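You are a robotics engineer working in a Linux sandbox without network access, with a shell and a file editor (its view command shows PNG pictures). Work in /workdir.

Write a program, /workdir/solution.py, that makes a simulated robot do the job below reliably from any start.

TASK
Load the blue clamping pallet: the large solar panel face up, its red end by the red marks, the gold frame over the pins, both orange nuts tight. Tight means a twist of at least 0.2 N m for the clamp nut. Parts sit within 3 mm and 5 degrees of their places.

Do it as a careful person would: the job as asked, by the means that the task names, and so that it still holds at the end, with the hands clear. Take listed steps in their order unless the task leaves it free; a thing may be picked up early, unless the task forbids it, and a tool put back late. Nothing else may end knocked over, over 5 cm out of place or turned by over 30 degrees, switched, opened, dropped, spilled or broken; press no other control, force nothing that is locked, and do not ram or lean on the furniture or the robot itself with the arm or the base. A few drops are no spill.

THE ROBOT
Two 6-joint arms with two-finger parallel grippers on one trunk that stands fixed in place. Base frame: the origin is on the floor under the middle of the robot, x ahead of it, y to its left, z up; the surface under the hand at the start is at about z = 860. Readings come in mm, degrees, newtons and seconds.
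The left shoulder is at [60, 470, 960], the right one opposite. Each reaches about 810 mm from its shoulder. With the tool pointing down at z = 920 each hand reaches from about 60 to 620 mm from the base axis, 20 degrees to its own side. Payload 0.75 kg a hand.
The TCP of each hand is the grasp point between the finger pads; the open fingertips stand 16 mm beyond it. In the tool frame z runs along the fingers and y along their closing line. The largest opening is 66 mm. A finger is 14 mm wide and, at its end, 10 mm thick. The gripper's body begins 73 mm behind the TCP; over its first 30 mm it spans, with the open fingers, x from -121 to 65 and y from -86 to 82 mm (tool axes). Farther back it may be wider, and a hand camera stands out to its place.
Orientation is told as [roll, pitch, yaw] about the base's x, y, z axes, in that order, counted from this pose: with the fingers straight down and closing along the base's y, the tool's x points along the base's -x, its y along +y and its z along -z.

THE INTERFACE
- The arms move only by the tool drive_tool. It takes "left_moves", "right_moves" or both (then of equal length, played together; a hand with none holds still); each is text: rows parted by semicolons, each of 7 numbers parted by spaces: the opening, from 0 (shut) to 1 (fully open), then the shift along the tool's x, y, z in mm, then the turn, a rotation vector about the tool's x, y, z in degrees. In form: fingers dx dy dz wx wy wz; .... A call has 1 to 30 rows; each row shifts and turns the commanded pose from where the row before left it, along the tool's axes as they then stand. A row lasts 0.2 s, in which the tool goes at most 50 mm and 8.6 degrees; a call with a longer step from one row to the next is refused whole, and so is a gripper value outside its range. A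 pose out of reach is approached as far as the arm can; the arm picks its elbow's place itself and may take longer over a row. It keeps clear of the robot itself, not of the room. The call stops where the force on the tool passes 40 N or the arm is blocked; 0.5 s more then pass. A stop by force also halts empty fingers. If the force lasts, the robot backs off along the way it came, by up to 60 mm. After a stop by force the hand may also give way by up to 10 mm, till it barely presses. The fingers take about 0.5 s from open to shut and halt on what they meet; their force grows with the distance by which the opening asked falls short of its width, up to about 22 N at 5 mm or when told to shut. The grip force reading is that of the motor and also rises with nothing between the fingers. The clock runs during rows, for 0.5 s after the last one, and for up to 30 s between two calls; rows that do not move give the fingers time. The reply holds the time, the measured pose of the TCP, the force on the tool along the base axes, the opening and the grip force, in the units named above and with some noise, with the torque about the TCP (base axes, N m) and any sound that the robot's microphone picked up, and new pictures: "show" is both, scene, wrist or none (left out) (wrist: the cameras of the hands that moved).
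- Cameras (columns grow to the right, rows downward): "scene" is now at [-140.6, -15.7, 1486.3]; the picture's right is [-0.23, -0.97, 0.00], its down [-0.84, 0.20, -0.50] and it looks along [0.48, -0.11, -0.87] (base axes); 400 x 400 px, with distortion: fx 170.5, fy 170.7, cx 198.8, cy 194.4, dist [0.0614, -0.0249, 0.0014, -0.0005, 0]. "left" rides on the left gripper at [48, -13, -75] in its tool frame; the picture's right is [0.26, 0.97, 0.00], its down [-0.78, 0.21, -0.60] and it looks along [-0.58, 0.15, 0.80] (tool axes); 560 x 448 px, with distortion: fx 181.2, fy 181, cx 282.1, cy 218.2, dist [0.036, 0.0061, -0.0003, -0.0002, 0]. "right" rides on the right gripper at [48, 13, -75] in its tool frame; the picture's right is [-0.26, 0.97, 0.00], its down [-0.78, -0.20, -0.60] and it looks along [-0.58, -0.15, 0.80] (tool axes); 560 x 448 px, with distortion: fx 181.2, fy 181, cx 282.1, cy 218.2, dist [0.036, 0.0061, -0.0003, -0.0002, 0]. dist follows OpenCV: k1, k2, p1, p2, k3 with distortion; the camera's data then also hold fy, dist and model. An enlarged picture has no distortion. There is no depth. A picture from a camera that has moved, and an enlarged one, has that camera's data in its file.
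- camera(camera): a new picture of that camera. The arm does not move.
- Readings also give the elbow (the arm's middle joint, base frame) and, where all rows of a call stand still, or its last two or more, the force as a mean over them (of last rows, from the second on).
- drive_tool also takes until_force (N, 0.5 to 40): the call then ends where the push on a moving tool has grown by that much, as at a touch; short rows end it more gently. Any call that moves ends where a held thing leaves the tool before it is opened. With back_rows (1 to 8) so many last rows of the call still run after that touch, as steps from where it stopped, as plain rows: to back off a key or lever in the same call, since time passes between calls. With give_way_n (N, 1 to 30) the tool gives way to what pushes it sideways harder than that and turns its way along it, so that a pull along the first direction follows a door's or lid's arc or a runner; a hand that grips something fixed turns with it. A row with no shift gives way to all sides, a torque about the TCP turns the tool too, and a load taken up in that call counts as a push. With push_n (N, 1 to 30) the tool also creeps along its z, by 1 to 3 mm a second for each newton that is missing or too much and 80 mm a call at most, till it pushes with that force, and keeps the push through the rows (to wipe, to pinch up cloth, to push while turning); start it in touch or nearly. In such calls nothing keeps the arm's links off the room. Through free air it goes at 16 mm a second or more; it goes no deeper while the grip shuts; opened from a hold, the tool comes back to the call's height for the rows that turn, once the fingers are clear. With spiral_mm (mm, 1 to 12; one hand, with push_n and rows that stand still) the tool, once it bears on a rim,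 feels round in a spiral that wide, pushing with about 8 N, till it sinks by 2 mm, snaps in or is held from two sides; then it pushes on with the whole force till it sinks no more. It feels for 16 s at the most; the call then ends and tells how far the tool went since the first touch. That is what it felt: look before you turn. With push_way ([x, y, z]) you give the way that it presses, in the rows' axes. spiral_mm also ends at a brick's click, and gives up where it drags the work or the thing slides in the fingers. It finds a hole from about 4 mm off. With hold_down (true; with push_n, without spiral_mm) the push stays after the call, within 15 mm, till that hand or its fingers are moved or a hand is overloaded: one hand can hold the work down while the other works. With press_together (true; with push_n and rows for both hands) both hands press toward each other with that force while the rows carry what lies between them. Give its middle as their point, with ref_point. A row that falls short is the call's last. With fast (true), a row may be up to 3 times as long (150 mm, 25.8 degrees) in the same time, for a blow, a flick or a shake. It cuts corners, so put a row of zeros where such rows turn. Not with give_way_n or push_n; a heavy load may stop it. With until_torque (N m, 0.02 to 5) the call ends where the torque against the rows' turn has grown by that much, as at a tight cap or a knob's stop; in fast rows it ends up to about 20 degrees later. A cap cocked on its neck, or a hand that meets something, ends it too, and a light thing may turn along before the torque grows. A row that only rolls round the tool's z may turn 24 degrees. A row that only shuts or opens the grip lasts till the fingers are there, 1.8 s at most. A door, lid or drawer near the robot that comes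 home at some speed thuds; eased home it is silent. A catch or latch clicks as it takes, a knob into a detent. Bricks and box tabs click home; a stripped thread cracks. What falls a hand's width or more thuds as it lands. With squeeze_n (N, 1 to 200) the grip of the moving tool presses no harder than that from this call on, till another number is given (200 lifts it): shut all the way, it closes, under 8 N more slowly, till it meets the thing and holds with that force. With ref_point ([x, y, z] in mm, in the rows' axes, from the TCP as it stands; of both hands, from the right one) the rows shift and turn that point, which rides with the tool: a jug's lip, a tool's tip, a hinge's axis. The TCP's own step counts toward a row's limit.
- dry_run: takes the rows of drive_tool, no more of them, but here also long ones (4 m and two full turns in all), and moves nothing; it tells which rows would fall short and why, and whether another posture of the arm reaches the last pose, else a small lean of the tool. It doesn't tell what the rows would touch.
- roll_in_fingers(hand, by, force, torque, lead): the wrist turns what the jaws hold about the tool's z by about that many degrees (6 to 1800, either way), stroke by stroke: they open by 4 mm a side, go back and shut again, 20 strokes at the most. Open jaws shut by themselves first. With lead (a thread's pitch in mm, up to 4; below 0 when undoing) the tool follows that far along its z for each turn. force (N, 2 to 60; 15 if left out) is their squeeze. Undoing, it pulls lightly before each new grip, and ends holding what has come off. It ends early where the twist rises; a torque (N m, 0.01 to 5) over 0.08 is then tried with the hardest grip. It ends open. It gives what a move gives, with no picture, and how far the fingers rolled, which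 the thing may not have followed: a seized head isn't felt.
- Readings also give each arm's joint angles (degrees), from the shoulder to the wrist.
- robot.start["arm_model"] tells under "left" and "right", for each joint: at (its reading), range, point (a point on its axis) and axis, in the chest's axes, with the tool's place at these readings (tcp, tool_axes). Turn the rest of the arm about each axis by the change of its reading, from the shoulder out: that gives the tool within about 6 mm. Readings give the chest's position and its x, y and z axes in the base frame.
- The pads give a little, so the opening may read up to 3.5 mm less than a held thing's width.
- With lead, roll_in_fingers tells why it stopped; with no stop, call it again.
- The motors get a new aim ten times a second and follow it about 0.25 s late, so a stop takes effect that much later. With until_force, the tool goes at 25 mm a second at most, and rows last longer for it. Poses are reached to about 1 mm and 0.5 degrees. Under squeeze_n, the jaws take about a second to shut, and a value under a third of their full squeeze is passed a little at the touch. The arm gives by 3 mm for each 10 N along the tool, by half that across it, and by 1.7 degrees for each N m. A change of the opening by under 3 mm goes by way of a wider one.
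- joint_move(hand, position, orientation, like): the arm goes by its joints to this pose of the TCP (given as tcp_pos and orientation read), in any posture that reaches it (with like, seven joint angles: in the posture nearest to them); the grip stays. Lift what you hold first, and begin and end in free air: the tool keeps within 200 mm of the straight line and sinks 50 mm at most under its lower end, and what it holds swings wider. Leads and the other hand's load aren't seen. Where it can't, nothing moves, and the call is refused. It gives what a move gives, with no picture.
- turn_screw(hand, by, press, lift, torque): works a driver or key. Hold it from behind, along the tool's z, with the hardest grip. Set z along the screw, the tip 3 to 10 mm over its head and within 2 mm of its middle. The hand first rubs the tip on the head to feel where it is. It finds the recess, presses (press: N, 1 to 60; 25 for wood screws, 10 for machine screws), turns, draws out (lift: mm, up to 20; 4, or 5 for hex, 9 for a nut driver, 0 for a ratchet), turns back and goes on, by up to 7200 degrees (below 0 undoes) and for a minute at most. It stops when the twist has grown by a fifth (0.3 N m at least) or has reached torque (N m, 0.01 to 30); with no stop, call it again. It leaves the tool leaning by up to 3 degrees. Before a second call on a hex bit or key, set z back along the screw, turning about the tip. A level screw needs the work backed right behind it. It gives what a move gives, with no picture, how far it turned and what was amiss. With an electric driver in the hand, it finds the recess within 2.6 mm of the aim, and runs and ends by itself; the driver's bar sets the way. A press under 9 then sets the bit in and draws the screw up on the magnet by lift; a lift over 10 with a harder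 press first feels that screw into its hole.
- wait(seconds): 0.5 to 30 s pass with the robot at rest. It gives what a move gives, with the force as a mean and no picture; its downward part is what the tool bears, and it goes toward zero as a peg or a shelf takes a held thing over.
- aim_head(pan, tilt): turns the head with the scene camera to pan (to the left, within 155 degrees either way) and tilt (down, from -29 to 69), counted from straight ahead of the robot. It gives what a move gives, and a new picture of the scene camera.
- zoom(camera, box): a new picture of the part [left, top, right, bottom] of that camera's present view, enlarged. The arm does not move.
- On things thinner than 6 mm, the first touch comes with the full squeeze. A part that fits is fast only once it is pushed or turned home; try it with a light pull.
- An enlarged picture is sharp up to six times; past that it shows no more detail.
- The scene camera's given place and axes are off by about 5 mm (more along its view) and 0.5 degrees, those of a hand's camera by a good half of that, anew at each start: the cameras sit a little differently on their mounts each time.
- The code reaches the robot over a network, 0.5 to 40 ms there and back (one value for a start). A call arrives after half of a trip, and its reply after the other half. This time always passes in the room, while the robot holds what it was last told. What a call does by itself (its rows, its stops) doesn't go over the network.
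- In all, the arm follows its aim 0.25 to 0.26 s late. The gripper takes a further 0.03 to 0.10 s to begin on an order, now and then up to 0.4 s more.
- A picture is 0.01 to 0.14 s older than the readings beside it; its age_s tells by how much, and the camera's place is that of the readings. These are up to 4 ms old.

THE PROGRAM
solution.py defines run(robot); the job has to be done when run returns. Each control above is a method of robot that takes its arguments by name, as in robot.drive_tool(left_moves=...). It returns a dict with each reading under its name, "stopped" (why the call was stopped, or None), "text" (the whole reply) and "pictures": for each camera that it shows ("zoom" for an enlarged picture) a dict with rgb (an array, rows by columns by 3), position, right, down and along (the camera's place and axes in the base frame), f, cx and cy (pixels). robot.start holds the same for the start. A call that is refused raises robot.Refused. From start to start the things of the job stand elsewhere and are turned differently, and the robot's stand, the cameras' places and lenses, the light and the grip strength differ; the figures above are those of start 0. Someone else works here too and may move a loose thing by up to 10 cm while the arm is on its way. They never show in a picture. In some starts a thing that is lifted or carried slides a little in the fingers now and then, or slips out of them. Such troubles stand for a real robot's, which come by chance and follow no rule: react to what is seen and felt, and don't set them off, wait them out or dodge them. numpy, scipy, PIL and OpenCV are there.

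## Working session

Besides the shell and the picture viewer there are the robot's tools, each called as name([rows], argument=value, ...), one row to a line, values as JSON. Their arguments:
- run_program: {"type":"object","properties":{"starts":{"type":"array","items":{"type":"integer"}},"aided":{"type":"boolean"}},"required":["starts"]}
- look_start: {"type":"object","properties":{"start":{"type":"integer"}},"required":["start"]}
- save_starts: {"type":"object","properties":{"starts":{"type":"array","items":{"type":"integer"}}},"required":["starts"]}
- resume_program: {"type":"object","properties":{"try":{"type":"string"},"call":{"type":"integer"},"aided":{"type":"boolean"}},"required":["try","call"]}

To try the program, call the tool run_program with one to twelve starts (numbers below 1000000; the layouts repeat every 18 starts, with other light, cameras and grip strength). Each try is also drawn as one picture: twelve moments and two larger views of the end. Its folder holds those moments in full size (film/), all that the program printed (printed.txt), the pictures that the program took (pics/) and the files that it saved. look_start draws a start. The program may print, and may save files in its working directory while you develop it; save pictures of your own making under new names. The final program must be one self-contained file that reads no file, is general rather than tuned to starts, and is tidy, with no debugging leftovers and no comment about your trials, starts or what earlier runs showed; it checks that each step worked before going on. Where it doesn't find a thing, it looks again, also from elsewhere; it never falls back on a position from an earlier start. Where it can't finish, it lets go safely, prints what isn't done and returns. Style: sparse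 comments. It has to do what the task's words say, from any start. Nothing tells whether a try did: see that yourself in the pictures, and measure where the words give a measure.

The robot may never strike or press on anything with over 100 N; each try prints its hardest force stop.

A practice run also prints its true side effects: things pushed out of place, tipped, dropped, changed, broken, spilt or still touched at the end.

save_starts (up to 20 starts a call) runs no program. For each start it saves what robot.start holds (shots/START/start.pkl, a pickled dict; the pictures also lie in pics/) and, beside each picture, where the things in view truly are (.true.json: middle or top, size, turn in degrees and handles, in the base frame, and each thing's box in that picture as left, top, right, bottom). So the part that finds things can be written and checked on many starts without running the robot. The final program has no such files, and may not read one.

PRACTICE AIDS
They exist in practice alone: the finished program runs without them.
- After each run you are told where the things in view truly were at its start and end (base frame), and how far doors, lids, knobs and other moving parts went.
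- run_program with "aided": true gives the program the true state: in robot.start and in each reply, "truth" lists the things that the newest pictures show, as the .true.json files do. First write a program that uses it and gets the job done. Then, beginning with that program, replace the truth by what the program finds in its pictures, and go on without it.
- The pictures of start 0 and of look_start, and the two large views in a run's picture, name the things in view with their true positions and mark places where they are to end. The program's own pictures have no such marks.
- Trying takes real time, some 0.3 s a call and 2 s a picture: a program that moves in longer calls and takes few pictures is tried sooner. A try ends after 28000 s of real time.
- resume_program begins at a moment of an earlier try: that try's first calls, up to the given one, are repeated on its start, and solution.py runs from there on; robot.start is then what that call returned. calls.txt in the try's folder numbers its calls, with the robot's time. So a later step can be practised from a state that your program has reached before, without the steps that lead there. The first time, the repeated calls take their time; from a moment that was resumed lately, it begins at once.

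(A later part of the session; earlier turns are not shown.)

```bash
cd /workdir && wc -l src/*.py && cat src/d_3_job.py
```

```text
  101 src/a_geom.py
  292 src/b_vision.py
  273 src/c_arm.py
  179 src/d_1_scene.py
  180 src/d_2_plan.py
  520 src/d_3_job.py
   15 src/dev_note.py
   40 src/exp.py
   28 src/z_log.py
 1628 total


# ---------------------------------------------------------------- the job

FIRM = (3, 3, 1, 0.5, 0.5, 2)
STROKE, NUT_GRIP = 160.0, 6.0
ENOUGH_TORQUE = (0.31, 0.29, 0.26, 0.24, 0.22, 0.21, 0.2, 0.2, 0.2)


class Job:
    def __init__(self, robot):
        self.arms = {hand: Arm(robot, hand) for hand in SIDE}
        self.bench = Bench(robot)
        self.plan = Planner(self.bench)
        self.arm = self.home = None
        self.surveyed = self.inspected = False

    # -------- seeing

    def calibrate(self):
        for arm in self.arms.values():
            arm.park()
            found = [arm.find_camera()]
            for yaw in (-60, 20):
                if found[-1][0] < 0.85:
                    arm.move(upright(330, 330 * SIDE[arm.hand], 1010, yaw * SIDE[arm.hand]))
                    found.append(arm.find_camera())
            arm.mount = max(found, key=lambda f: f[0])[1]
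            arm.park()

    def survey(self):
        for arm in self.arms.values():
            arm.park()
        self.arm, self.inspected = None, False
        for pan, tilt in ((0, 50), (-15, 56), (15, 44)):
            missing = [part for part in self.bench.survey(self.bench.scene_views(pan, tilt)) if part is not self.bench.board]
            if not missing:
                self.surveyed = True
                if self.home is None:
                    self.home = place_of(self.bench.pallet.T)
                    for arm in self.arms.values():
                        arm.controls = self.bench.front + BENCH_DEPTH + 25
                    self.bench.right = min(part.footprint()[:, 1].min() for part in self.bench.loose()) - 22
                return
        raise Trouble("the %s cannot be found" % missing[0].name)

    def picture(self, *parts, margin=0.0):
        arm = self.arm
        if arm.held:
            self.bench.put(arm.held, arm.at @ arm.held_at)
        points = np.vstack([carry(part.T, part.shape.corners) for part in parts])
        return arm.view(np.vstack([points + (x, y, 0) for x in (-margin, margin) for y in (-margin, margin)]))

    def see(self, part, view=None, reach=0.0, doubt=None, anyhow=False):
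        """Measure a part with the working hand's camera, searching within `reach` of where it was, and at any height and tilt if asked."""
        arm, bench = self.arm, self.bench
        view = view or self.picture(part, margin=0.6 * reach)
        if arm.held not in (None, part):
            view = view.without(arm.held.solids())
        guesses = [part.T]
        if reach:
            places = bench.seek(part, [view], around(part.T, reach), [part.T[2, 3]], yaw_of(part.T) + np.arange(-16, 17, 4))
            guesses += [pose(T[:3, 3], turn((0, 0, yaw_of(T) - yaw_of(part.T))) @ part.T[:3, :3]) for T in places]
        if anyhow:
            tilts = [(0, 0, 0)] if part in bench.nuts else [(0, 0, 0), (17, 0, 0), (-17, 0, 0), (0, 12, 0), (0, -12, 0)]
            places = bench.seek(part, [view], around(part.T, reach), TABLE + np.arange(0, 31, 10), yaw_of(part.T) + np.arange(-16, 17, 4))
            guesses += [T @ pose(R=turn(tilt)) for T in places for tilt in tilts]
        fit = bench.fit(part, [view], guesses, doubt)
        if fit is None:
            raise Trouble("the %s is not where it was" % part.name)
        lies_flat = part.dragged and not arm.held and not doubt and fit.share > 0.7 and part.T[2, 3] < TABLE + 5
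        bench.put(part, arm.level(fit.T) if lies_flat else fit.T)
        if part is arm.held:
            arm.held_at = inv(arm.at) @ part.T

    def face(self, part, aside=0.0):
        """Bring the camera to where it shows the whole part."""
        way = part.T[:2, 3] - shoulder(self.arm.hand)[:2]
        self.arm.opening = 1.0
        self.arm.hover(upright(*part.T[:2, 3], TABLE + 110, np.degrees(np.arctan2(way[1], way[0]))) @ flat(70, aside, 0))

    def use(self, hand):
        """Make this arm the working one: the other goes aside, and this one takes its bearings on the pallet."""
        arm, pallet = self.arms[hand], self.bench.pallet
        if self.arm is not arm:
            if self.arm:
                self.arm.park()
            self.arm, sightings = arm, []
            for aside in (-45, 45) if arm.doubt[5, 5] > 1 else (0,):
                self.face(pallet, aside)
                self.see(pallet, reach=45)
                self.see(pallet)
                sightings.append(arm.sighting(pallet.T))
            arm.correct(lambda offsets: (sightings[0](offsets) - sightings[-1](offsets))[:2, 3], (0.7, 0.7))
            self.bench.put(pallet, sightings[-1](arm.offsets))
            note("USE", hand, arm.offsets, np.sqrt(np.diag(arm.doubt)), brief(pallet.T))  # dev
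        return arm

    def inspect(self, part):
        """Measure how a part lies on others, such as the board: the room for the fingers depends on it."""
        board = self.bench.board
        self.use("right" if part.T[1, 3] < 40 else "left")
        self.face(part)
        self.see(part, reach=40, anyhow=True)
        self.see(part)
        if board.T is not None and np.linalg.norm(board.T[:2, 3] - part.T[:2, 3]) < 170:
            view = self.picture(board, margin=20).without(part.solids())
            guesses = self.bench.seek(board, [view], around(board.T, 35), [TABLE], yaw_of(board.T) + np.arange(-8, 9, 2))
            fit = self.bench.fit(board, [view], guesses)
            board.T = fit.T if fit else board.T
        self.inspected = True

    # -------- handling

    def approach(self, part, hand, k):
        """Bring the open fingers close over a part, set for its k-th grip."""
        arm, grip = self.use(hand), part.grips[k]
        note("TAKE", part.name, hand, k, untwist(grip @ pose((0, 0, TIP), DOWN)))  # dev
        arm.opening = part.opening / OPENING
        arm.hover(part.T @ grip)
        self.see(part, reach=35)
        if overreach(hand, part.T @ grip) > FULL_STRETCH - EASY_STRETCH or self.plan.taking(part)[list(SIDE).index(hand), k] > BARRED + 200:
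            raise Trouble("the %s needs another grip" % part.name)
        for above in (28, 14):
            if arm.lower(part.T @ grip, above):
                raise Trouble("the fingers met something over the %s" % part.name)
            self.see(part)

    def take(self, part, hand, k):
        """Close the fingers on a part. A grip that fails costs more from then on."""
        part.costs[k] += 5
        self.approach(part, hand, k)
        arm, grip = self.arm, part.grips[k]
        thin = part is self.bench.panel
        arm.lower(part.T @ grip, -4 if thin else 0, 8 if thin else 3)
        note("  down", arm.lack(part.T @ grip), arm.force)  # dev
        if -arm.lack(part.T @ grip)[2] > part.slack + 1.5:
            raise Trouble("the fingers did not get down beside the %s" % part.name)
        for _ in range(4):
            if arm.lack(part.T @ grip)[2] > (4 if thin else 1.5):
                arm.nudge(raised(part.T @ grip, -2 * thin))
        arm.bear(3 if thin else 0)
        arm.fingers(0)
        note("  shut", arm.width, arm.force, arm.lack(part.T @ grip))  # dev
        self.check_grip(part)
        arm.held, arm.held_at = part, inv(arm.at) @ part.T
        self.see(part, reach=8)
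        part.costs[k] -= 5

    def check_grip(self, part):
        if not -4.5 < self.arm.width - part.width < 2.5:
            raise Trouble("the %s is not held" % part.name)

    def lift(self):
        arm = self.arm
        arm.rise()
        self.check_grip(arm.held)
        self.see(arm.held)
        note("  held", untwist(inv(arm.held_at) @ pose((0, 0, TIP), DOWN)))  # dev

    def release(self):
        arm, part = self.arm, self.arm.held
        arm.bear(3)
        self.bench.put(part, arm.at @ arm.held_at)
        arm.held = None
        arm.fingers(part.opening)
        arm.rise()

    def lay_down(self):
        """Lay the held part on a free place of the table, from where it can be loaded."""
        arm, grip = self.arm, inv(self.arm.held_at)
        target = arm.above(flats(self.plan.best_place(arm.held, arm.hand, grip)) @ grip, TABLE)
        note("LAY", brief(target @ arm.held_at))  # dev
        arm.hover(target)
        arm.lower(target, -3, 8)
        self.release()

    def shift(self, part, hand, k, goal):
        """Bring a part to another place on the table; heavy ones slide there."""
        note("SHIFT", part.name, hand, k, place_of(part.T), goal)  # dev
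        planned, dragged = yaw_of(part.T), part.dragged and part.T[2, 3] < TABLE + 5
        self.take(part, hand, k)
        arm = self.arm
        if dragged:
            start = place_of(part.T)
            start[2] = planned + wrap(start[2] - planned)
            stops = flats(np.linspace(start, goal, 9)) @ inv(flats(start)) @ arm.at
            arm.move(*stops[1:], step=8)
            arm.nudge(stops[-1])
            self.check_grip(part)
            self.release()
        else:
            self.lift()
            self.lay_down()
        self.see(part, reach=20, anyhow=not dragged)

    def slide(self, part):
        """Draw a part out onto the bare table: under the shut fingertips, or with them in its window."""
        hand, lean, way = self.plan.best_slide(part)
        note("SLIDE", part.name, hand, lean, place_of(part.T), way)  # dev
        arm = self.use(hand)
        arm.opening = 1.0
        arm.hover(touch_pose(part, hand, lean))
        self.see(part, reach=20)
        arm.fingers(0)
        if not arm.lower(touch_pose(part, hand, lean), -5, 10):
            raise Trouble("the %s was not felt" % part.name)
        if not part.middle:
            way = way + 12 * unit(way)
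        start, steps = raised(arm.at, 0 if part.middle else 2), int(np.linalg.norm(way) / 4) + 1
        arm.trim = np.zeros(6)
        for k in range(1, steps + 1):
            z = min(start[2, 3], arm.at[2, 3]) if part.middle else start[2, 3]
            q = arm.joints_at(shifted(start, way * k / steps + (0, 0, z - start[2, 3])))
            arm.go([raised(arm.aim_for(q, q - arm.joints), -5 if part.middle else 0)])
            note("   slide", arm.at[:3, 3], arm.force)  # dev
        arm.rise()
        self.surveyed = False

    def align(self, seat, reach=0.0):
        """Measure the held part and the pallet in one picture. Tells the tool's goal and how far the part is off its seat."""
        arm, pallet = self.arm, self.bench.pallet
        self.check_grip(arm.held)
        view = self.picture(pallet, arm.held, margin=0.5 * reach)
        self.see(arm.held, self.picture(arm.held) if arm.held in self.bench.nuts else view)
        self.see(pallet, view, reach, (15, 15, 2, 1, 1, 8) if reach else FIRM)
        off = untwist(inv(pallet.T @ seat) @ arm.held.T)
        note("  off", off, arm.force)  # dev
        return pallet.T @ seat @ inv(arm.held_at), off

    def insert(self, seat, entry, play, depth):
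        """Lower the held part into its seat. It enters `entry` above it and must come within `depth` of it."""
        arm = self.arm
        arm.hover(self.bench.pallet.T @ seat @ inv(arm.held_at))
        target, off = self.align(seat, 25)
        if overreach(arm.hand, target) > FULL_STRETCH - EASY_STRETCH:
            raise Trouble("the pallet is out of reach")
        for above in (entry + 13, entry + 5):
            arm.lower(target, above)
            target, off = self.align(seat)
        for _ in range(5):
            arm.lower(target, -4, entry + 8)
            target, off = self.align(seat)
            if off[2] < depth and np.abs(off[:2]).max() < play:
                return
            arm.move(raised(arm.at, 7), step=5)
            target, off = self.align(seat)
        raise Trouble("the %s does not go into its place" % arm.held.name)

    def off_seat(self, part, seat):
        """How far a part that was let go on the pallet is off its seat."""
        pallet = self.bench.pallet
        view = self.picture(pallet)
        self.see(part, self.picture(part) if part in self.bench.nuts else view)
        self.see(pallet, view.without(part.solids()), doubt=FIRM)
        off = untwist(inv(pallet.T @ seat) @ part.T)
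        note("  SEATED", part.name, off)  # dev
        return off

    def place_panel(self, panel):
        """Lay the panel into its nest; where the fingers would meet the pallet first, it drops the last bit."""
        pallet, seat = self.bench.pallet, panel.seats[0]
        tips = corners((-7, 7, -36, 36, TIP, TIP))
        tips = np.vstack([tips, tips * (1, 0.76, 1)])
        stands = excess(pallet.depth(carry(pallet.T @ seat @ inv(self.arm.held_at), tips)).max(), 0)
        note("  stands", stands)  # dev
        self.insert(raised(seat, stands), 2, 1.3, 1.5)
        self.release()
        off = self.off_seat(panel, seat)
        if np.abs(off[:3]).max() < 1.6 and np.abs(off[3:5]).max() < 1.3:
            panel.seat, panel.done, pallet.shape = seat, True, pallet_with_panel(*off[:2])

    def place_frame(self, frame):
        seat = frame.seats[0]
        self.insert(seat, 15, 2.5, 3)
        self.release()
        if np.abs(self.off_seat(frame, seat)).max() < 2.5:
            frame.seat, frame.done, self.bench.pallet.shape = seat, True, PALLET_WITH_FRAME

    def place_nut(self, nut):
        """Set the held nut on a stud, the camera looking along the pallet and the wrist free to turn on."""
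        arm, seat = self.arm, self.bench.open_seats(nut)[0]
        twisted = heading(arm.hand, self.bench.pallet.T @ seat @ pose(R=DOWN))[1]
        arm.held_at = pose(arm.held_at[:3, 3], DOWN)
        self.insert(seat @ flat(0, 0, 0, (twisted + 25) % 180 - 25 - twisted), 0, 1.8, 1.5)
        nut.seat = raised(seat, -1)
        self.screw(nut)

    # -------- the nuts

    def nut_gap(self, nut):
        """The height of a nut on its stud over the frame. The pallet may have swung round with it."""
        pallet = self.bench.pallet
        stud, view = carry(pallet.T, nut.seat[:3, 3]), self.picture(pallet, margin=20)
        turns = [pose(stud, turn((0, 0, by))) @ pose(-stud) @ pallet.T for by in (0, -7, -14, -21, -28)]
        fit = self.bench.fit(pallet, [view], turns, (5, 5, 2, 0.5, 0.5, 4), 0.75)
        if fit is None:
            raise Trouble("the pallet is not where it was")
        self.bench.put(pallet, fit.T)
        self.see(nut, reach=6)
        x, y, z = carry(inv(pallet.T), nut.T[:3, 3])
        note("  nut at", x, y, z, brief(pallet.T), *tr(self.arm))  # dev
        if np.hypot(x - nut.seat[0, 3], y) > 4:
            raise Trouble("the nut is not on its stud")
        nut.seat = flat(nut.seat[0, 3], 0, max(z, FRAME_TOP))
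        return z - FRAME_TOP

    def wind_back(self, nut, wrist):
        """Open the fingers and turn them back, well over the frame."""
        arm = self.arm
        arm.bear()
        arm.fingers(nut.opening)
        arm.move(arm.above(arm.at, self.bench.pallet.T[2, 3] + FRAME_TOP + 10))
        arm.roll(wrist - arm.joints[5])

    def regrip(self, nut, height):
        """Close the open fingers on a nut again, with their tips at this height."""
        arm = self.arm
        target = upright(*nut.T[:2, 3], height + TIP, sum(heading(arm.hand, arm.at)))
        for _ in range(8):
            if (np.abs(arm.lack(target)[:3]) < (1, 1, 1.5)).all():
                break
            arm.nudge(target)
        note("  regrip", arm.lack(target))  # dev
        arm.bear()
        arm.fingers(0)
        self.check_grip(nut)

    def screw(self, nut):
        """Run the gripped nut down its stud, stopping short of the frame: the loose pallet would turn with it."""
        arm, gap = self.arm, nut.seat[2, 3] - FRAME_TOP
        arm.held = None
        for stroke in range(14):
            if gap > 2:
                arm.bear(8 if gap > 4.5 else 5)
                arm.roll(STROKE - arm.joints[5])
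            self.wind_back(nut, -STROKE)
            gap = self.nut_gap(nut)
            if gap < 2:
                nut.down = True
                arm.rise()
                return
            self.regrip(nut, self.bench.pallet.T[2, 3] + FRAME_TOP + NUT_GRIP + 0.5 * gap)
            if stroke >= 3 and gap > 5.5:
                arm.held, arm.held_at, nut.seat = nut, inv(arm.at) @ nut.T, None
                raise Trouble("the nut does not take the thread")
        raise Trouble("the nut does not run down")

    def brace(self, nut, hand):
        """Keep the pallet from turning with the other hand, its fingers loosely round the other nut, and hand over to this one."""
        pallet, other = self.bench.pallet, next(name for name in SIDE if name != hand)
        self.use(hand)
        stands = pallet.T
        arm = self.use(other)
        grip = braces(nut)[self.plan.bracing(nut, pallet.T)[list(SIDE).index(other)].argmin()]
        arm.opening = 1.0
        arm.hover(raised(pallet.T @ grip, 45))
        self.see(pallet, reach=20, doubt=pallet.doubt)
        arm.lower(pallet.T @ grip, 22)
        self.see(pallet, doubt=pallet.doubt)
        arm.lower(pallet.T @ grip, 0, 3)
        for _ in range(5):
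            if np.abs(arm.lack(pallet.T @ grip)[:3]).max() > 2:
                arm.nudge(pallet.T @ grip)
        arm.bear(3)
        arm.fingers(0)
        note("  BRACE", other, arm.width, arm.lack(pallet.T @ grip), arm.force)  # dev
        self.check_grip(nut)
        arm.fingers(arm.width + 5)
        self.arm = self.arms[hand]
        self.bench.put(pallet, stands)

    def twist(self, last, gently):
        """Turn the gripped nut by steps till the wrist is at `last`, or the nut stalls and the fingers ride up on its
        corners. Tells the highest torque and whether it stalled."""
        arm, torques, narrowest = self.arm, [0.0], self.arm.width
        arm.bear(4)
        while arm.joints[5] < last - 5 and len(torques) < 50 and np.mean(torques[-3:]) < 0.37 and arm.width < narrowest + 0.19:
            arm.roll(min(last - arm.joints[5], 6 if gently or max(torques) > 0.15 else 20))
            torques.append(arm.torque - np.median(arm.idle_torques))
            narrowest = min(narrowest, arm.width)
            note("   twist", "%.0f T %.2f w %.1f" % (arm.joints[5], torques[-1], arm.width), *tr(arm))  # dev
        return max(torques), arm.joints[5] < last - 5 and max(torques) > 0.15

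    def tighten(self, nut, hand, k):
        """Twist a nut tight while the other hand steadies the pallet, keeping the gripper's long side away from that hand."""
        self.brace(nut, hand)
        self.approach(nut, hand, k)
        arm, torque, stalls, anchor = self.arm, 0.0, 0, nut.T[:2, 3]
        toward = yaw_of(self.bench.pallet.T) + (180 if nut.seat[0, 3] > 0 else 0)
        facing = wrap(arm.joints[5] + sum(heading(hand, arm.at)) - toward)
        first, last = np.clip((facing - 300, facing - 60) if facing > 0 else (facing + 60, facing + 300), -STROKE, STROKE)
        for _ in range(22):
            self.wind_back(nut, first - 10)
            for _ in range(2):
                arm.roll(5)
                arm.idle_torques.append(arm.torque)
            self.see(nut, reach=6)
            self.regrip(nut, nut.T[2, 3] + NUT_GRIP)
            for _ in range(3):
                if np.linalg.norm(anchor - arm.at[:2, 3]) > 3:
                    arm.nudge(shifted(arm.at, np.r_[anchor - arm.at[:2, 3], 0]))
            nut.T = shifted(nut.T, np.r_[arm.at[:2, 3] - nut.T[:2, 3], 0])
            torque, stalled = self.twist(last, torque > 0.15 or stalls)
            note("TIGHT", torque, stalled, np.median(arm.idle_torques), arm.at[:2, 3] - anchor)  # dev
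            if stalled and torque > ENOUGH_TORQUE[stalls]:
                nut.done = True
                self.hands_off()
                return
            stalls += stalled
            if stalls == len(ENOUGH_TORQUE):
                break
        raise Trouble("the nut does not come tight")

    # -------- the order of the work

    def pending(self):
        """The parts that are still to be loaded, in their order."""
        bench = self.bench
        if all(nut.down for nut in bench.nuts):
            nuts = sorted(bench.nuts, key=lambda nut: self.plan.loading(nut).min())
        else:
            nuts = sorted(bench.nuts, key=lambda nut: (nut.down, nut.seat is None, np.linalg.norm(nut.T[:2, 3] - bench.pallet.T[:2, 3])))
        return [part for part in (bench.panel, bench.frame, *nuts) if not part.done]

    def load(self, part, hand, k):
        """The part's next step, with this hand and grip."""
        if part.down:
            self.tighten(part, hand, k)
            return
        self.take(part, hand, k)
        if part.seat is not None:
            self.screw(part)
        else:
            self.lift()
            {"panel": self.place_panel, "frame": self.place_frame, "nut": self.place_nut}[part.name](part)

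    def prepare(self, part, later):
        """Move the pallet or the part, so that one grip reaches both the part and its seat."""
        move = self.plan.next_move(part, later)
        if move:
            self.shift(*move)
        elif part.seat is None:
            self.slide(part)
        else:
            raise Trouble("the pallet cannot be brought within reach")

    def bring_home(self):
        """Slide the pallet back toward where it stood. Tells whether it is as near as it can be brought."""
        def away(poses):
            turned = wrap(np.degrees(np.arctan2(poses[..., 1, 0], poses[..., 0, 0])) - self.home[2])
            return np.hypot(np.linalg.norm(poses[..., :2, 3] - self.home[:2], axis=-1), 1.5 * turned)

        pallet = self.bench.pallet
        if away(pallet.T) < 32:
            return True
        best, hand, k, goal = self.plan.best_move(pallet, lambda poses: 5 * away(poses))
        if hand is None or away(flats(goal)) > away(pallet.T) - 10:
            return True
        self.shift(pallet, hand, k, goal)
        return False

    def advance(self):
        """Do the next piece of the job. Tells whether any was left."""
        bench = self.bench
        if not self.surveyed:
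            self.survey()
        parts = self.pending()
        if not parts:
            return not self.bring_home()
        part = parts[0]
        if part.seat is None and not self.inspected:
            self.inspect(part)
        cost = self.plan.loading(part)
        if cost.min() < BARRED:
            hand, k = np.unravel_index(cost.argmin(), cost.shape)
            self.load(part, list(SIDE)[hand], part.seating[k])
        else:
            self.prepare(part, parts[1:])
        return True

    def hands_off(self):
        """Open the fingers and take the hands aside, the working one first."""
        for arm in sorted(self.arms.values(), key=lambda arm: arm is not self.arm):
            arm.held = None
            if not arm.parked:
                for step in (arm.bear, lambda: arm.fingers(max(arm.width + 9, 38)), arm.rise, arm.park):
                    with contextlib.suppress(Trouble, arm.robot.Refused):
                        step()
        self.arm = None

    def let_go(self):
        """After a trouble: lay down what the hand carries, and take the hands away."""
        arm = self.arm
        self.surveyed = False
        with contextlib.suppress(Trouble):
            if arm and arm.held and arm.held.seat is None and (arm.at @ arm.held_at)[2, 3] > TABLE + 5:
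                self.check_grip(arm.held)
                self.lay_down()
        self.hands_off()


def run(robot):
    job = Job(robot)
    bench, troubles = job.bench, []
    job.calibrate()
    for _ in range(40):
        try:
            if len(troubles) > 11 or not job.advance():
                break
        except (Trouble, robot.Refused) as trouble:
            note("TROUBLE", trouble)  # dev
            troubles.append(trouble)
            job.let_go()
    job.hands_off()
    left = [part.name for part in (bench.panel, bench.frame, *bench.nuts) if not part.done]
    if left:
        print("Not done: %s. Last trouble: %s." % (", ".join(left), troubles[-1] if troubles else "too many moves"))
    else:
        print("The pallet is loaded and both nuts are tight.")
```

```bash
cd /workdir && cat src/d_1_scene.py && cat tb.py
```

```text
# ---------------------------------------------------------------- the things on the bench

BENCH_DEPTH = 275.0


def grip_pose(width, tip, station, flip, lean, roll):
    """A tool pose in a part's own frame; `tip` is the height of the higher finger's lowest corner."""
    R = turn((roll, 0, 0)) @ turn((0, 0, flip)) @ turn((0, -lean, 0)) @ DOWN
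    height = tip + np.abs(np.sin(np.radians([lean, roll]))) @ (7, -width / 2)
    return pose((station, 0, height), R) @ pose((0, 0, -TIP))


class Part:
    """A loose thing. `T` is where it lies; `seat` is its place on the pallet, once it is there.

    A nut is `down` when it has been run down its stud, and `done` when it is tight. A grip is `width` wide and puts the fingertips at the height `tip`, or at most `slack` higher. Grips farther from
    the middle or more leaning than `seating` allows serve only to move the thing about."""

    def __init__(self, name, shape, doubt, width=0, opening=OPENING, tip=0, slack=3, stations=(0,), flips=(0, 180), leans=(0,),
                 rolls=(0,), seating=(0, 0), seats=(), dragged=False, extra=()):
        self.name, self.shape, self.doubt, self.seats, self.dragged = name, shape, doubt, seats, dragged
        self.width, self.opening, self.tip, self.slack = width, opening, tip, slack
        self.T = self.seat = None
        self.down = self.done = False
        self.boxes = np.array([*shape.boxes, *extra])
        self.half = np.abs(shape.corners[:, :2]).max(0)
        self.middle = max((box[5] for box in self.boxes if box[0] < 0 < box[1] and box[2] < 0 < box[3]), default=0)
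        options = np.array(list(itertools.product(stations, flips, leans, rolls)), float)
        self.grips = np.array([grip_pose(width, tip, *option) for option in options])
        station, _, lean, roll = np.abs(options.T)
        self.costs = 25 * (station / self.half[0]) ** 2 + lean / 3 + (lean / 10) ** 2 + (roll / 4) ** 2
        self.seating = np.flatnonzero((station <= seating[0]) & (lean <= seating[1]))

    def solids(self):
        return [carry(self.T, points) for points in self.shape.solids]

    def footprint(self):
        x, y = (np.linspace(-h, h, int(h / 5) + 2) for h in self.half)
        return carry(self.T, [(i, j, 0) for i in x for j in y])[:, :2]

    def depth(self, points):
        """How far points lie under this part's upper surface."""
        local = carry(inv(self.T), points)[..., None, :]
        over = ((local[..., :2] > self.boxes[:, [0, 2]] - 1) & (local[..., :2] < self.boxes[:, [1, 3]] + 1)).all(-1)
        return np.where(over, self.boxes[:, 5] - local[..., 2], -99).max(-1)


def room(half, poses, points):
    """The gap between a rectangle at each of these poses and the nearest of the points."""
    gaps = []
    for some in np.array_split(poses, len(poses) // 500 + 1):
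        local = (points - some[:, None, :2, 3]) @ some[:, :2, :2]
        gaps.append((np.abs(local) - half).max(-1).min(-1))
    return np.concatenate(gaps)


def front_edge(views):
    """The x of the bench's front edge: a step in brightness, with a slot every 40 mm behind it."""
    xs = np.arange(190.0, 720)
    ground = np.stack(np.meshgrid(xs, np.arange(-150.0, 400, 4), [TABLE], indexing="ij"), -1)[:, :, 0]
    rows = [view.sample(view.rgb.min(2) / np.percentile(view.rgb, 80), view.project(ground), np.nan) for view in views]
    light = np.nan_to_num(np.ma.median(np.ma.masked_invalid(np.hstack(rows)), 1).filled(0))
    slot = np.minimum(np.roll(light, 8), np.roll(light, -8)) - light
    scores = [slot[k + 20:k + 221:40].sum() + 2 * (light[k + 2:k + 14].mean() - light[k - 12:k - 1].mean()) for k in range(12, 300)]
    return xs[12 + np.argmax(scores)]


class Bench:
    """What lies where, as last seen."""

    def __init__(self, robot):
        self.robot = robot
        self.pallet = Part("pallet", PALLET, (15, 15, 15, 6, 6, 8), 58.3, tip=12, stations=(-35, 35), leans=(0, 10, 20, 30, 36), dragged=True)
        self.panel = Part("panel", PANEL, (15, 15, 15, 12, 12, 8), 50, 59, slack=1, stations=(-27, -16, -8, 0, 8, 16, 27),
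                          leans=(-10, 0, 10, 20, 30), rolls=(-13, -7, 0, 7, 13), seating=(27, 30), seats=[flat(0, 0, PAD_TOP)])
        self.frame = Part("frame", FRAME, (15, 15, 15, 6, 6, 8), 56, tip=1.5, stations=(-55, 0, 55), leans=(-10, 0, 10, 20, 30, 36),
                          seating=(0, 20), seats=[flat(0, 0, PAD_TOP + 3)], dragged=True)
        self.nuts = [Part("nut", NUT, (15, 15, 4, 0.2, 0.2, 0.2), 25, 38, tip=5, flips=range(0, 360, 30), leans=(0, 15, 30),
                          seats=[flat(x, 0, STUD_TOP) for x in (STUD_X, -STUD_X)]) for _ in range(2)]
        self.board = Part("board", BOARD, (15, 15, 2, 1, 1, 8), extra=RIBS)
        self.parts = [self.pallet, self.frame, self.panel, *self.nuts, self.board]
        self.front = self.right = None

    def loose(self, *but):
        return [p for p in self.parts if p.T is not None and p.seat is None and p not in but]

    def open_seats(self, part):
        if part.seat is not None:
            return [part.seat]
        taken = [nut.seat[0, 3] for nut in self.nuts if nut.seat is not None]
        return [seat for seat in part.seats if seat[0, 3] not in taken]

    def put(self, part, T):
        part.T = T
        for rider in self.parts:
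            if rider.seat is not None and part is self.pallet:
                rider.T = T @ rider.seat

    def fit(self, part, views, guesses, doubt=None, enough=1.1):
        """The best fit from these guesses, or None where the part does not show there."""
        fits = []
        for T in guesses:
            if not any(f.share > enough and f.count > 100 for f in fits):
                fits.append(Fit(views, part.shape, T, doubt or part.doubt))
        fit = max(fits, key=lambda f: f.count * f.share, default=None)
        if fit: note("  fit", part.name, len(VIEWS) - 1, fit.count, fit.share, brief(fit.T), fit.spread)  # dev
        if fit and VIEWS and views[0].pic is VIEWS[-1]["pic"]: VIEWS[-1]["fits"].append((shape_name(part.shape), fit.T, views[0].hidden))  # dev
        if fit is None or fit.count < 30 or fit.share < 0.45:
            return None
        if part is self.frame and key_contrast(views, fit.T @ flat(0, 0, 0, 180)) > key_contrast(views, fit.T) + 25:
            fit.T = fit.T @ flat(0, 0, 0, 180)
        return fit

    def seek(self, part, views, area, levels, yaws=range(0, 360, 5), count=1):
        yaws = [0] if part in self.nuts else yaws
        places = [place for level in levels for place in search(views, part.shape, area, level, yaws, count)]
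        note("  seek", part.name, [(round(float(s), 2), brief(T)[:4]) for s, T in places])  # dev
        return [T for score, T in places if score > max(0.06, 0.6 * max(score for score, _ in places))]

    def scene_views(self, pan, tilt):
        whole = self.robot.aim_head(pan=pan, tilt=tilt)["pictures"]["scene"]
        near, far = (240, 620) if self.front is None else (self.front, self.front + BENCH_DEPTH + 80)
        views = []
        for y in (-280, 20, 320):
            uv = project(whole, carry(inv(camera_pose(whole)), corners((near, far, y - 170, y + 170, TABLE, TABLE))))
            pic = self.robot.zoom(camera="scene", box=box_round(whole, uv, 6))["pictures"]["zoom"]
            views.append(View(pic, camera_pose(pic)))
        return views

    def survey(self, views):
        """Find all that is not yet on the pallet. Tells what is missing."""
        if self.front is None:
            self.front = front_edge(views)
            note("front", self.front)  # dev
        missing, found = [], []
        for part in self.parts:
            if part in self.nuts and part.seat is not None and not part.down and self.pallet in found:
                fit = self.fit(part, views, [part.T], (5, 5, 2, 0.2, 0.2, 0.2))
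                if fit is None or np.linalg.norm(fit.T[:3, 3] - part.T[:3, 3]) > 7:
                    part.seat = None
            if part.seat is None and not self.find(part, views, found):
                missing.append(part)
            else:
                found.append(part)
        return missing

    def find(self, part, views, found):
        """Search the front of the bench for a part, then all round its last place, then the top of the pallet."""
        area = (self.front - 10, self.front + BENCH_DEPTH, -420, 580)
        others = [p for p in self.parts if p is not self.pallet and (p in self.nuts and p.seat is not None or p in found and p.seat is None)]
        clear = [view.without([solid for other in others for solid in other.solids()]) for view in views]
        free = [view.without(self.pallet.solids()) for view in clear] if self.pallet in found else clear
        doubt = (15, 15, 15, 12, 12, 8) if part is self.panel else (15, 15, 1, 0.5, 0.5, 8)
        fit = self.fit(part, free, self.seek(part, free, area, [TABLE], count=3), doubt)
        if fit is None and part.T is not None:
            fit = self.fit(part, free, self.seek(part, free, around(part.T, 115), [TABLE], count=2), doubt)
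        if fit is None and self.pallet in found and part is not self.board:
            fit = self.fit(part, clear, self.seek(part, clear, around(self.pallet.T, 110), [TABLE + 15, TABLE + 30], count=2))
        if fit:
            self.put(part, fit.T)
            if part in self.nuts and self.frame.done:
                x, y, z = carry(inv(self.pallet.T), fit.T[:3, 3])
                for seat in self.open_seats(part):
                    if np.hypot(x - seat[0, 3], y) < 7 and z > FRAME_TOP - 6:
                        part.seat = seat
        return fit is not None


def around(T, reach):
    return T[0, 3] - reach, T[0, 3] + reach, T[1, 3] - reach, T[1, 3] + reach


def key_contrast(views, T):
    """How much the spot where the frame's key hole should be differs from the gold beside it."""
    spots = np.array([(x, y, 0) for x in (-1, 0, 1) for y in (-1, 0, 1)]) + (*KEY, 8)
    pairs = [(view.colour_at(carry(T, spots)), view.colour_at(carry(T, spots - (0, 12, 0)))) for view in views]
    return max((np.linalg.norm(hole.mean(0) - gold.mean(0)) for hole, gold in pairs if len(hole) and len(gold)), default=np.nan)
exec(open('dv.py').read())
import re
def cases():
    for d in sorted(glob.glob('runs/03[89]*')+glob.glob('runs/04*')):
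        if not os.path.exists(d+'/views.pkl'): continue
        L=open(d+'/log.txt').read();run=d[5:]
        vs=None;sc=None;seen=set()
        for m in re.finditer(r'#(\d+)   fit board (-?\d+) \d+ ([\d.]+) \[([^\]]*)\]',L):
            i,k,T=int(m[1]),int(m[2]),np.array(m[4].split(),float)
            if vs is None: vs=views(run);c=calls(run)
            if k<0 or not any(f[0]=='BOARD' for f in vs[k].d['fits']) or k in seen: sc=T;continue
            seen.add(k)
            t=[x for x in c[i][2].get('truth',[]) if 'board' in x['name']]
            if not t: continue
            v=vs[k];v.hidden=[f for f in v.d['fits'] if f[0]=='BOARD'][0][2]
            yield run,k,v,flat(sc[0],sc[1],TABLE,sc[3]),t[0],T,float(m[3])
import os
if __name__=='__main__':
    def note(*a): pass
    b=Bench(None)
    for run,k,v,T0,t,T,sh in cases():
        g=search([v],BOARD,around(T0,35),TABLE,yaw_of(T0)+np.arange(-8,9,2),1)[0]
        e=lambda T:np.r_[T[:2,3]-t['centre'][:2],wrap(2*(yaw_of(T)-t['yaw']))/2].round()
        f=Fit([v],BOARD,g[1],(15,15,2,1,1,8),(8,5,3,3));f0=Fit([v],BOARD,T0,(15,15,2,1,1,8))
        print(run,k,'scene',e(T0),'old',e(flat(T[0],T[1],0,T[3])),sh,'seek %.2f'%g[0],e(g[1]),'short',e(f.T),'%.2f'%f.share,'fromscene',e(f0.T),'%.2f'%f0.share)
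```

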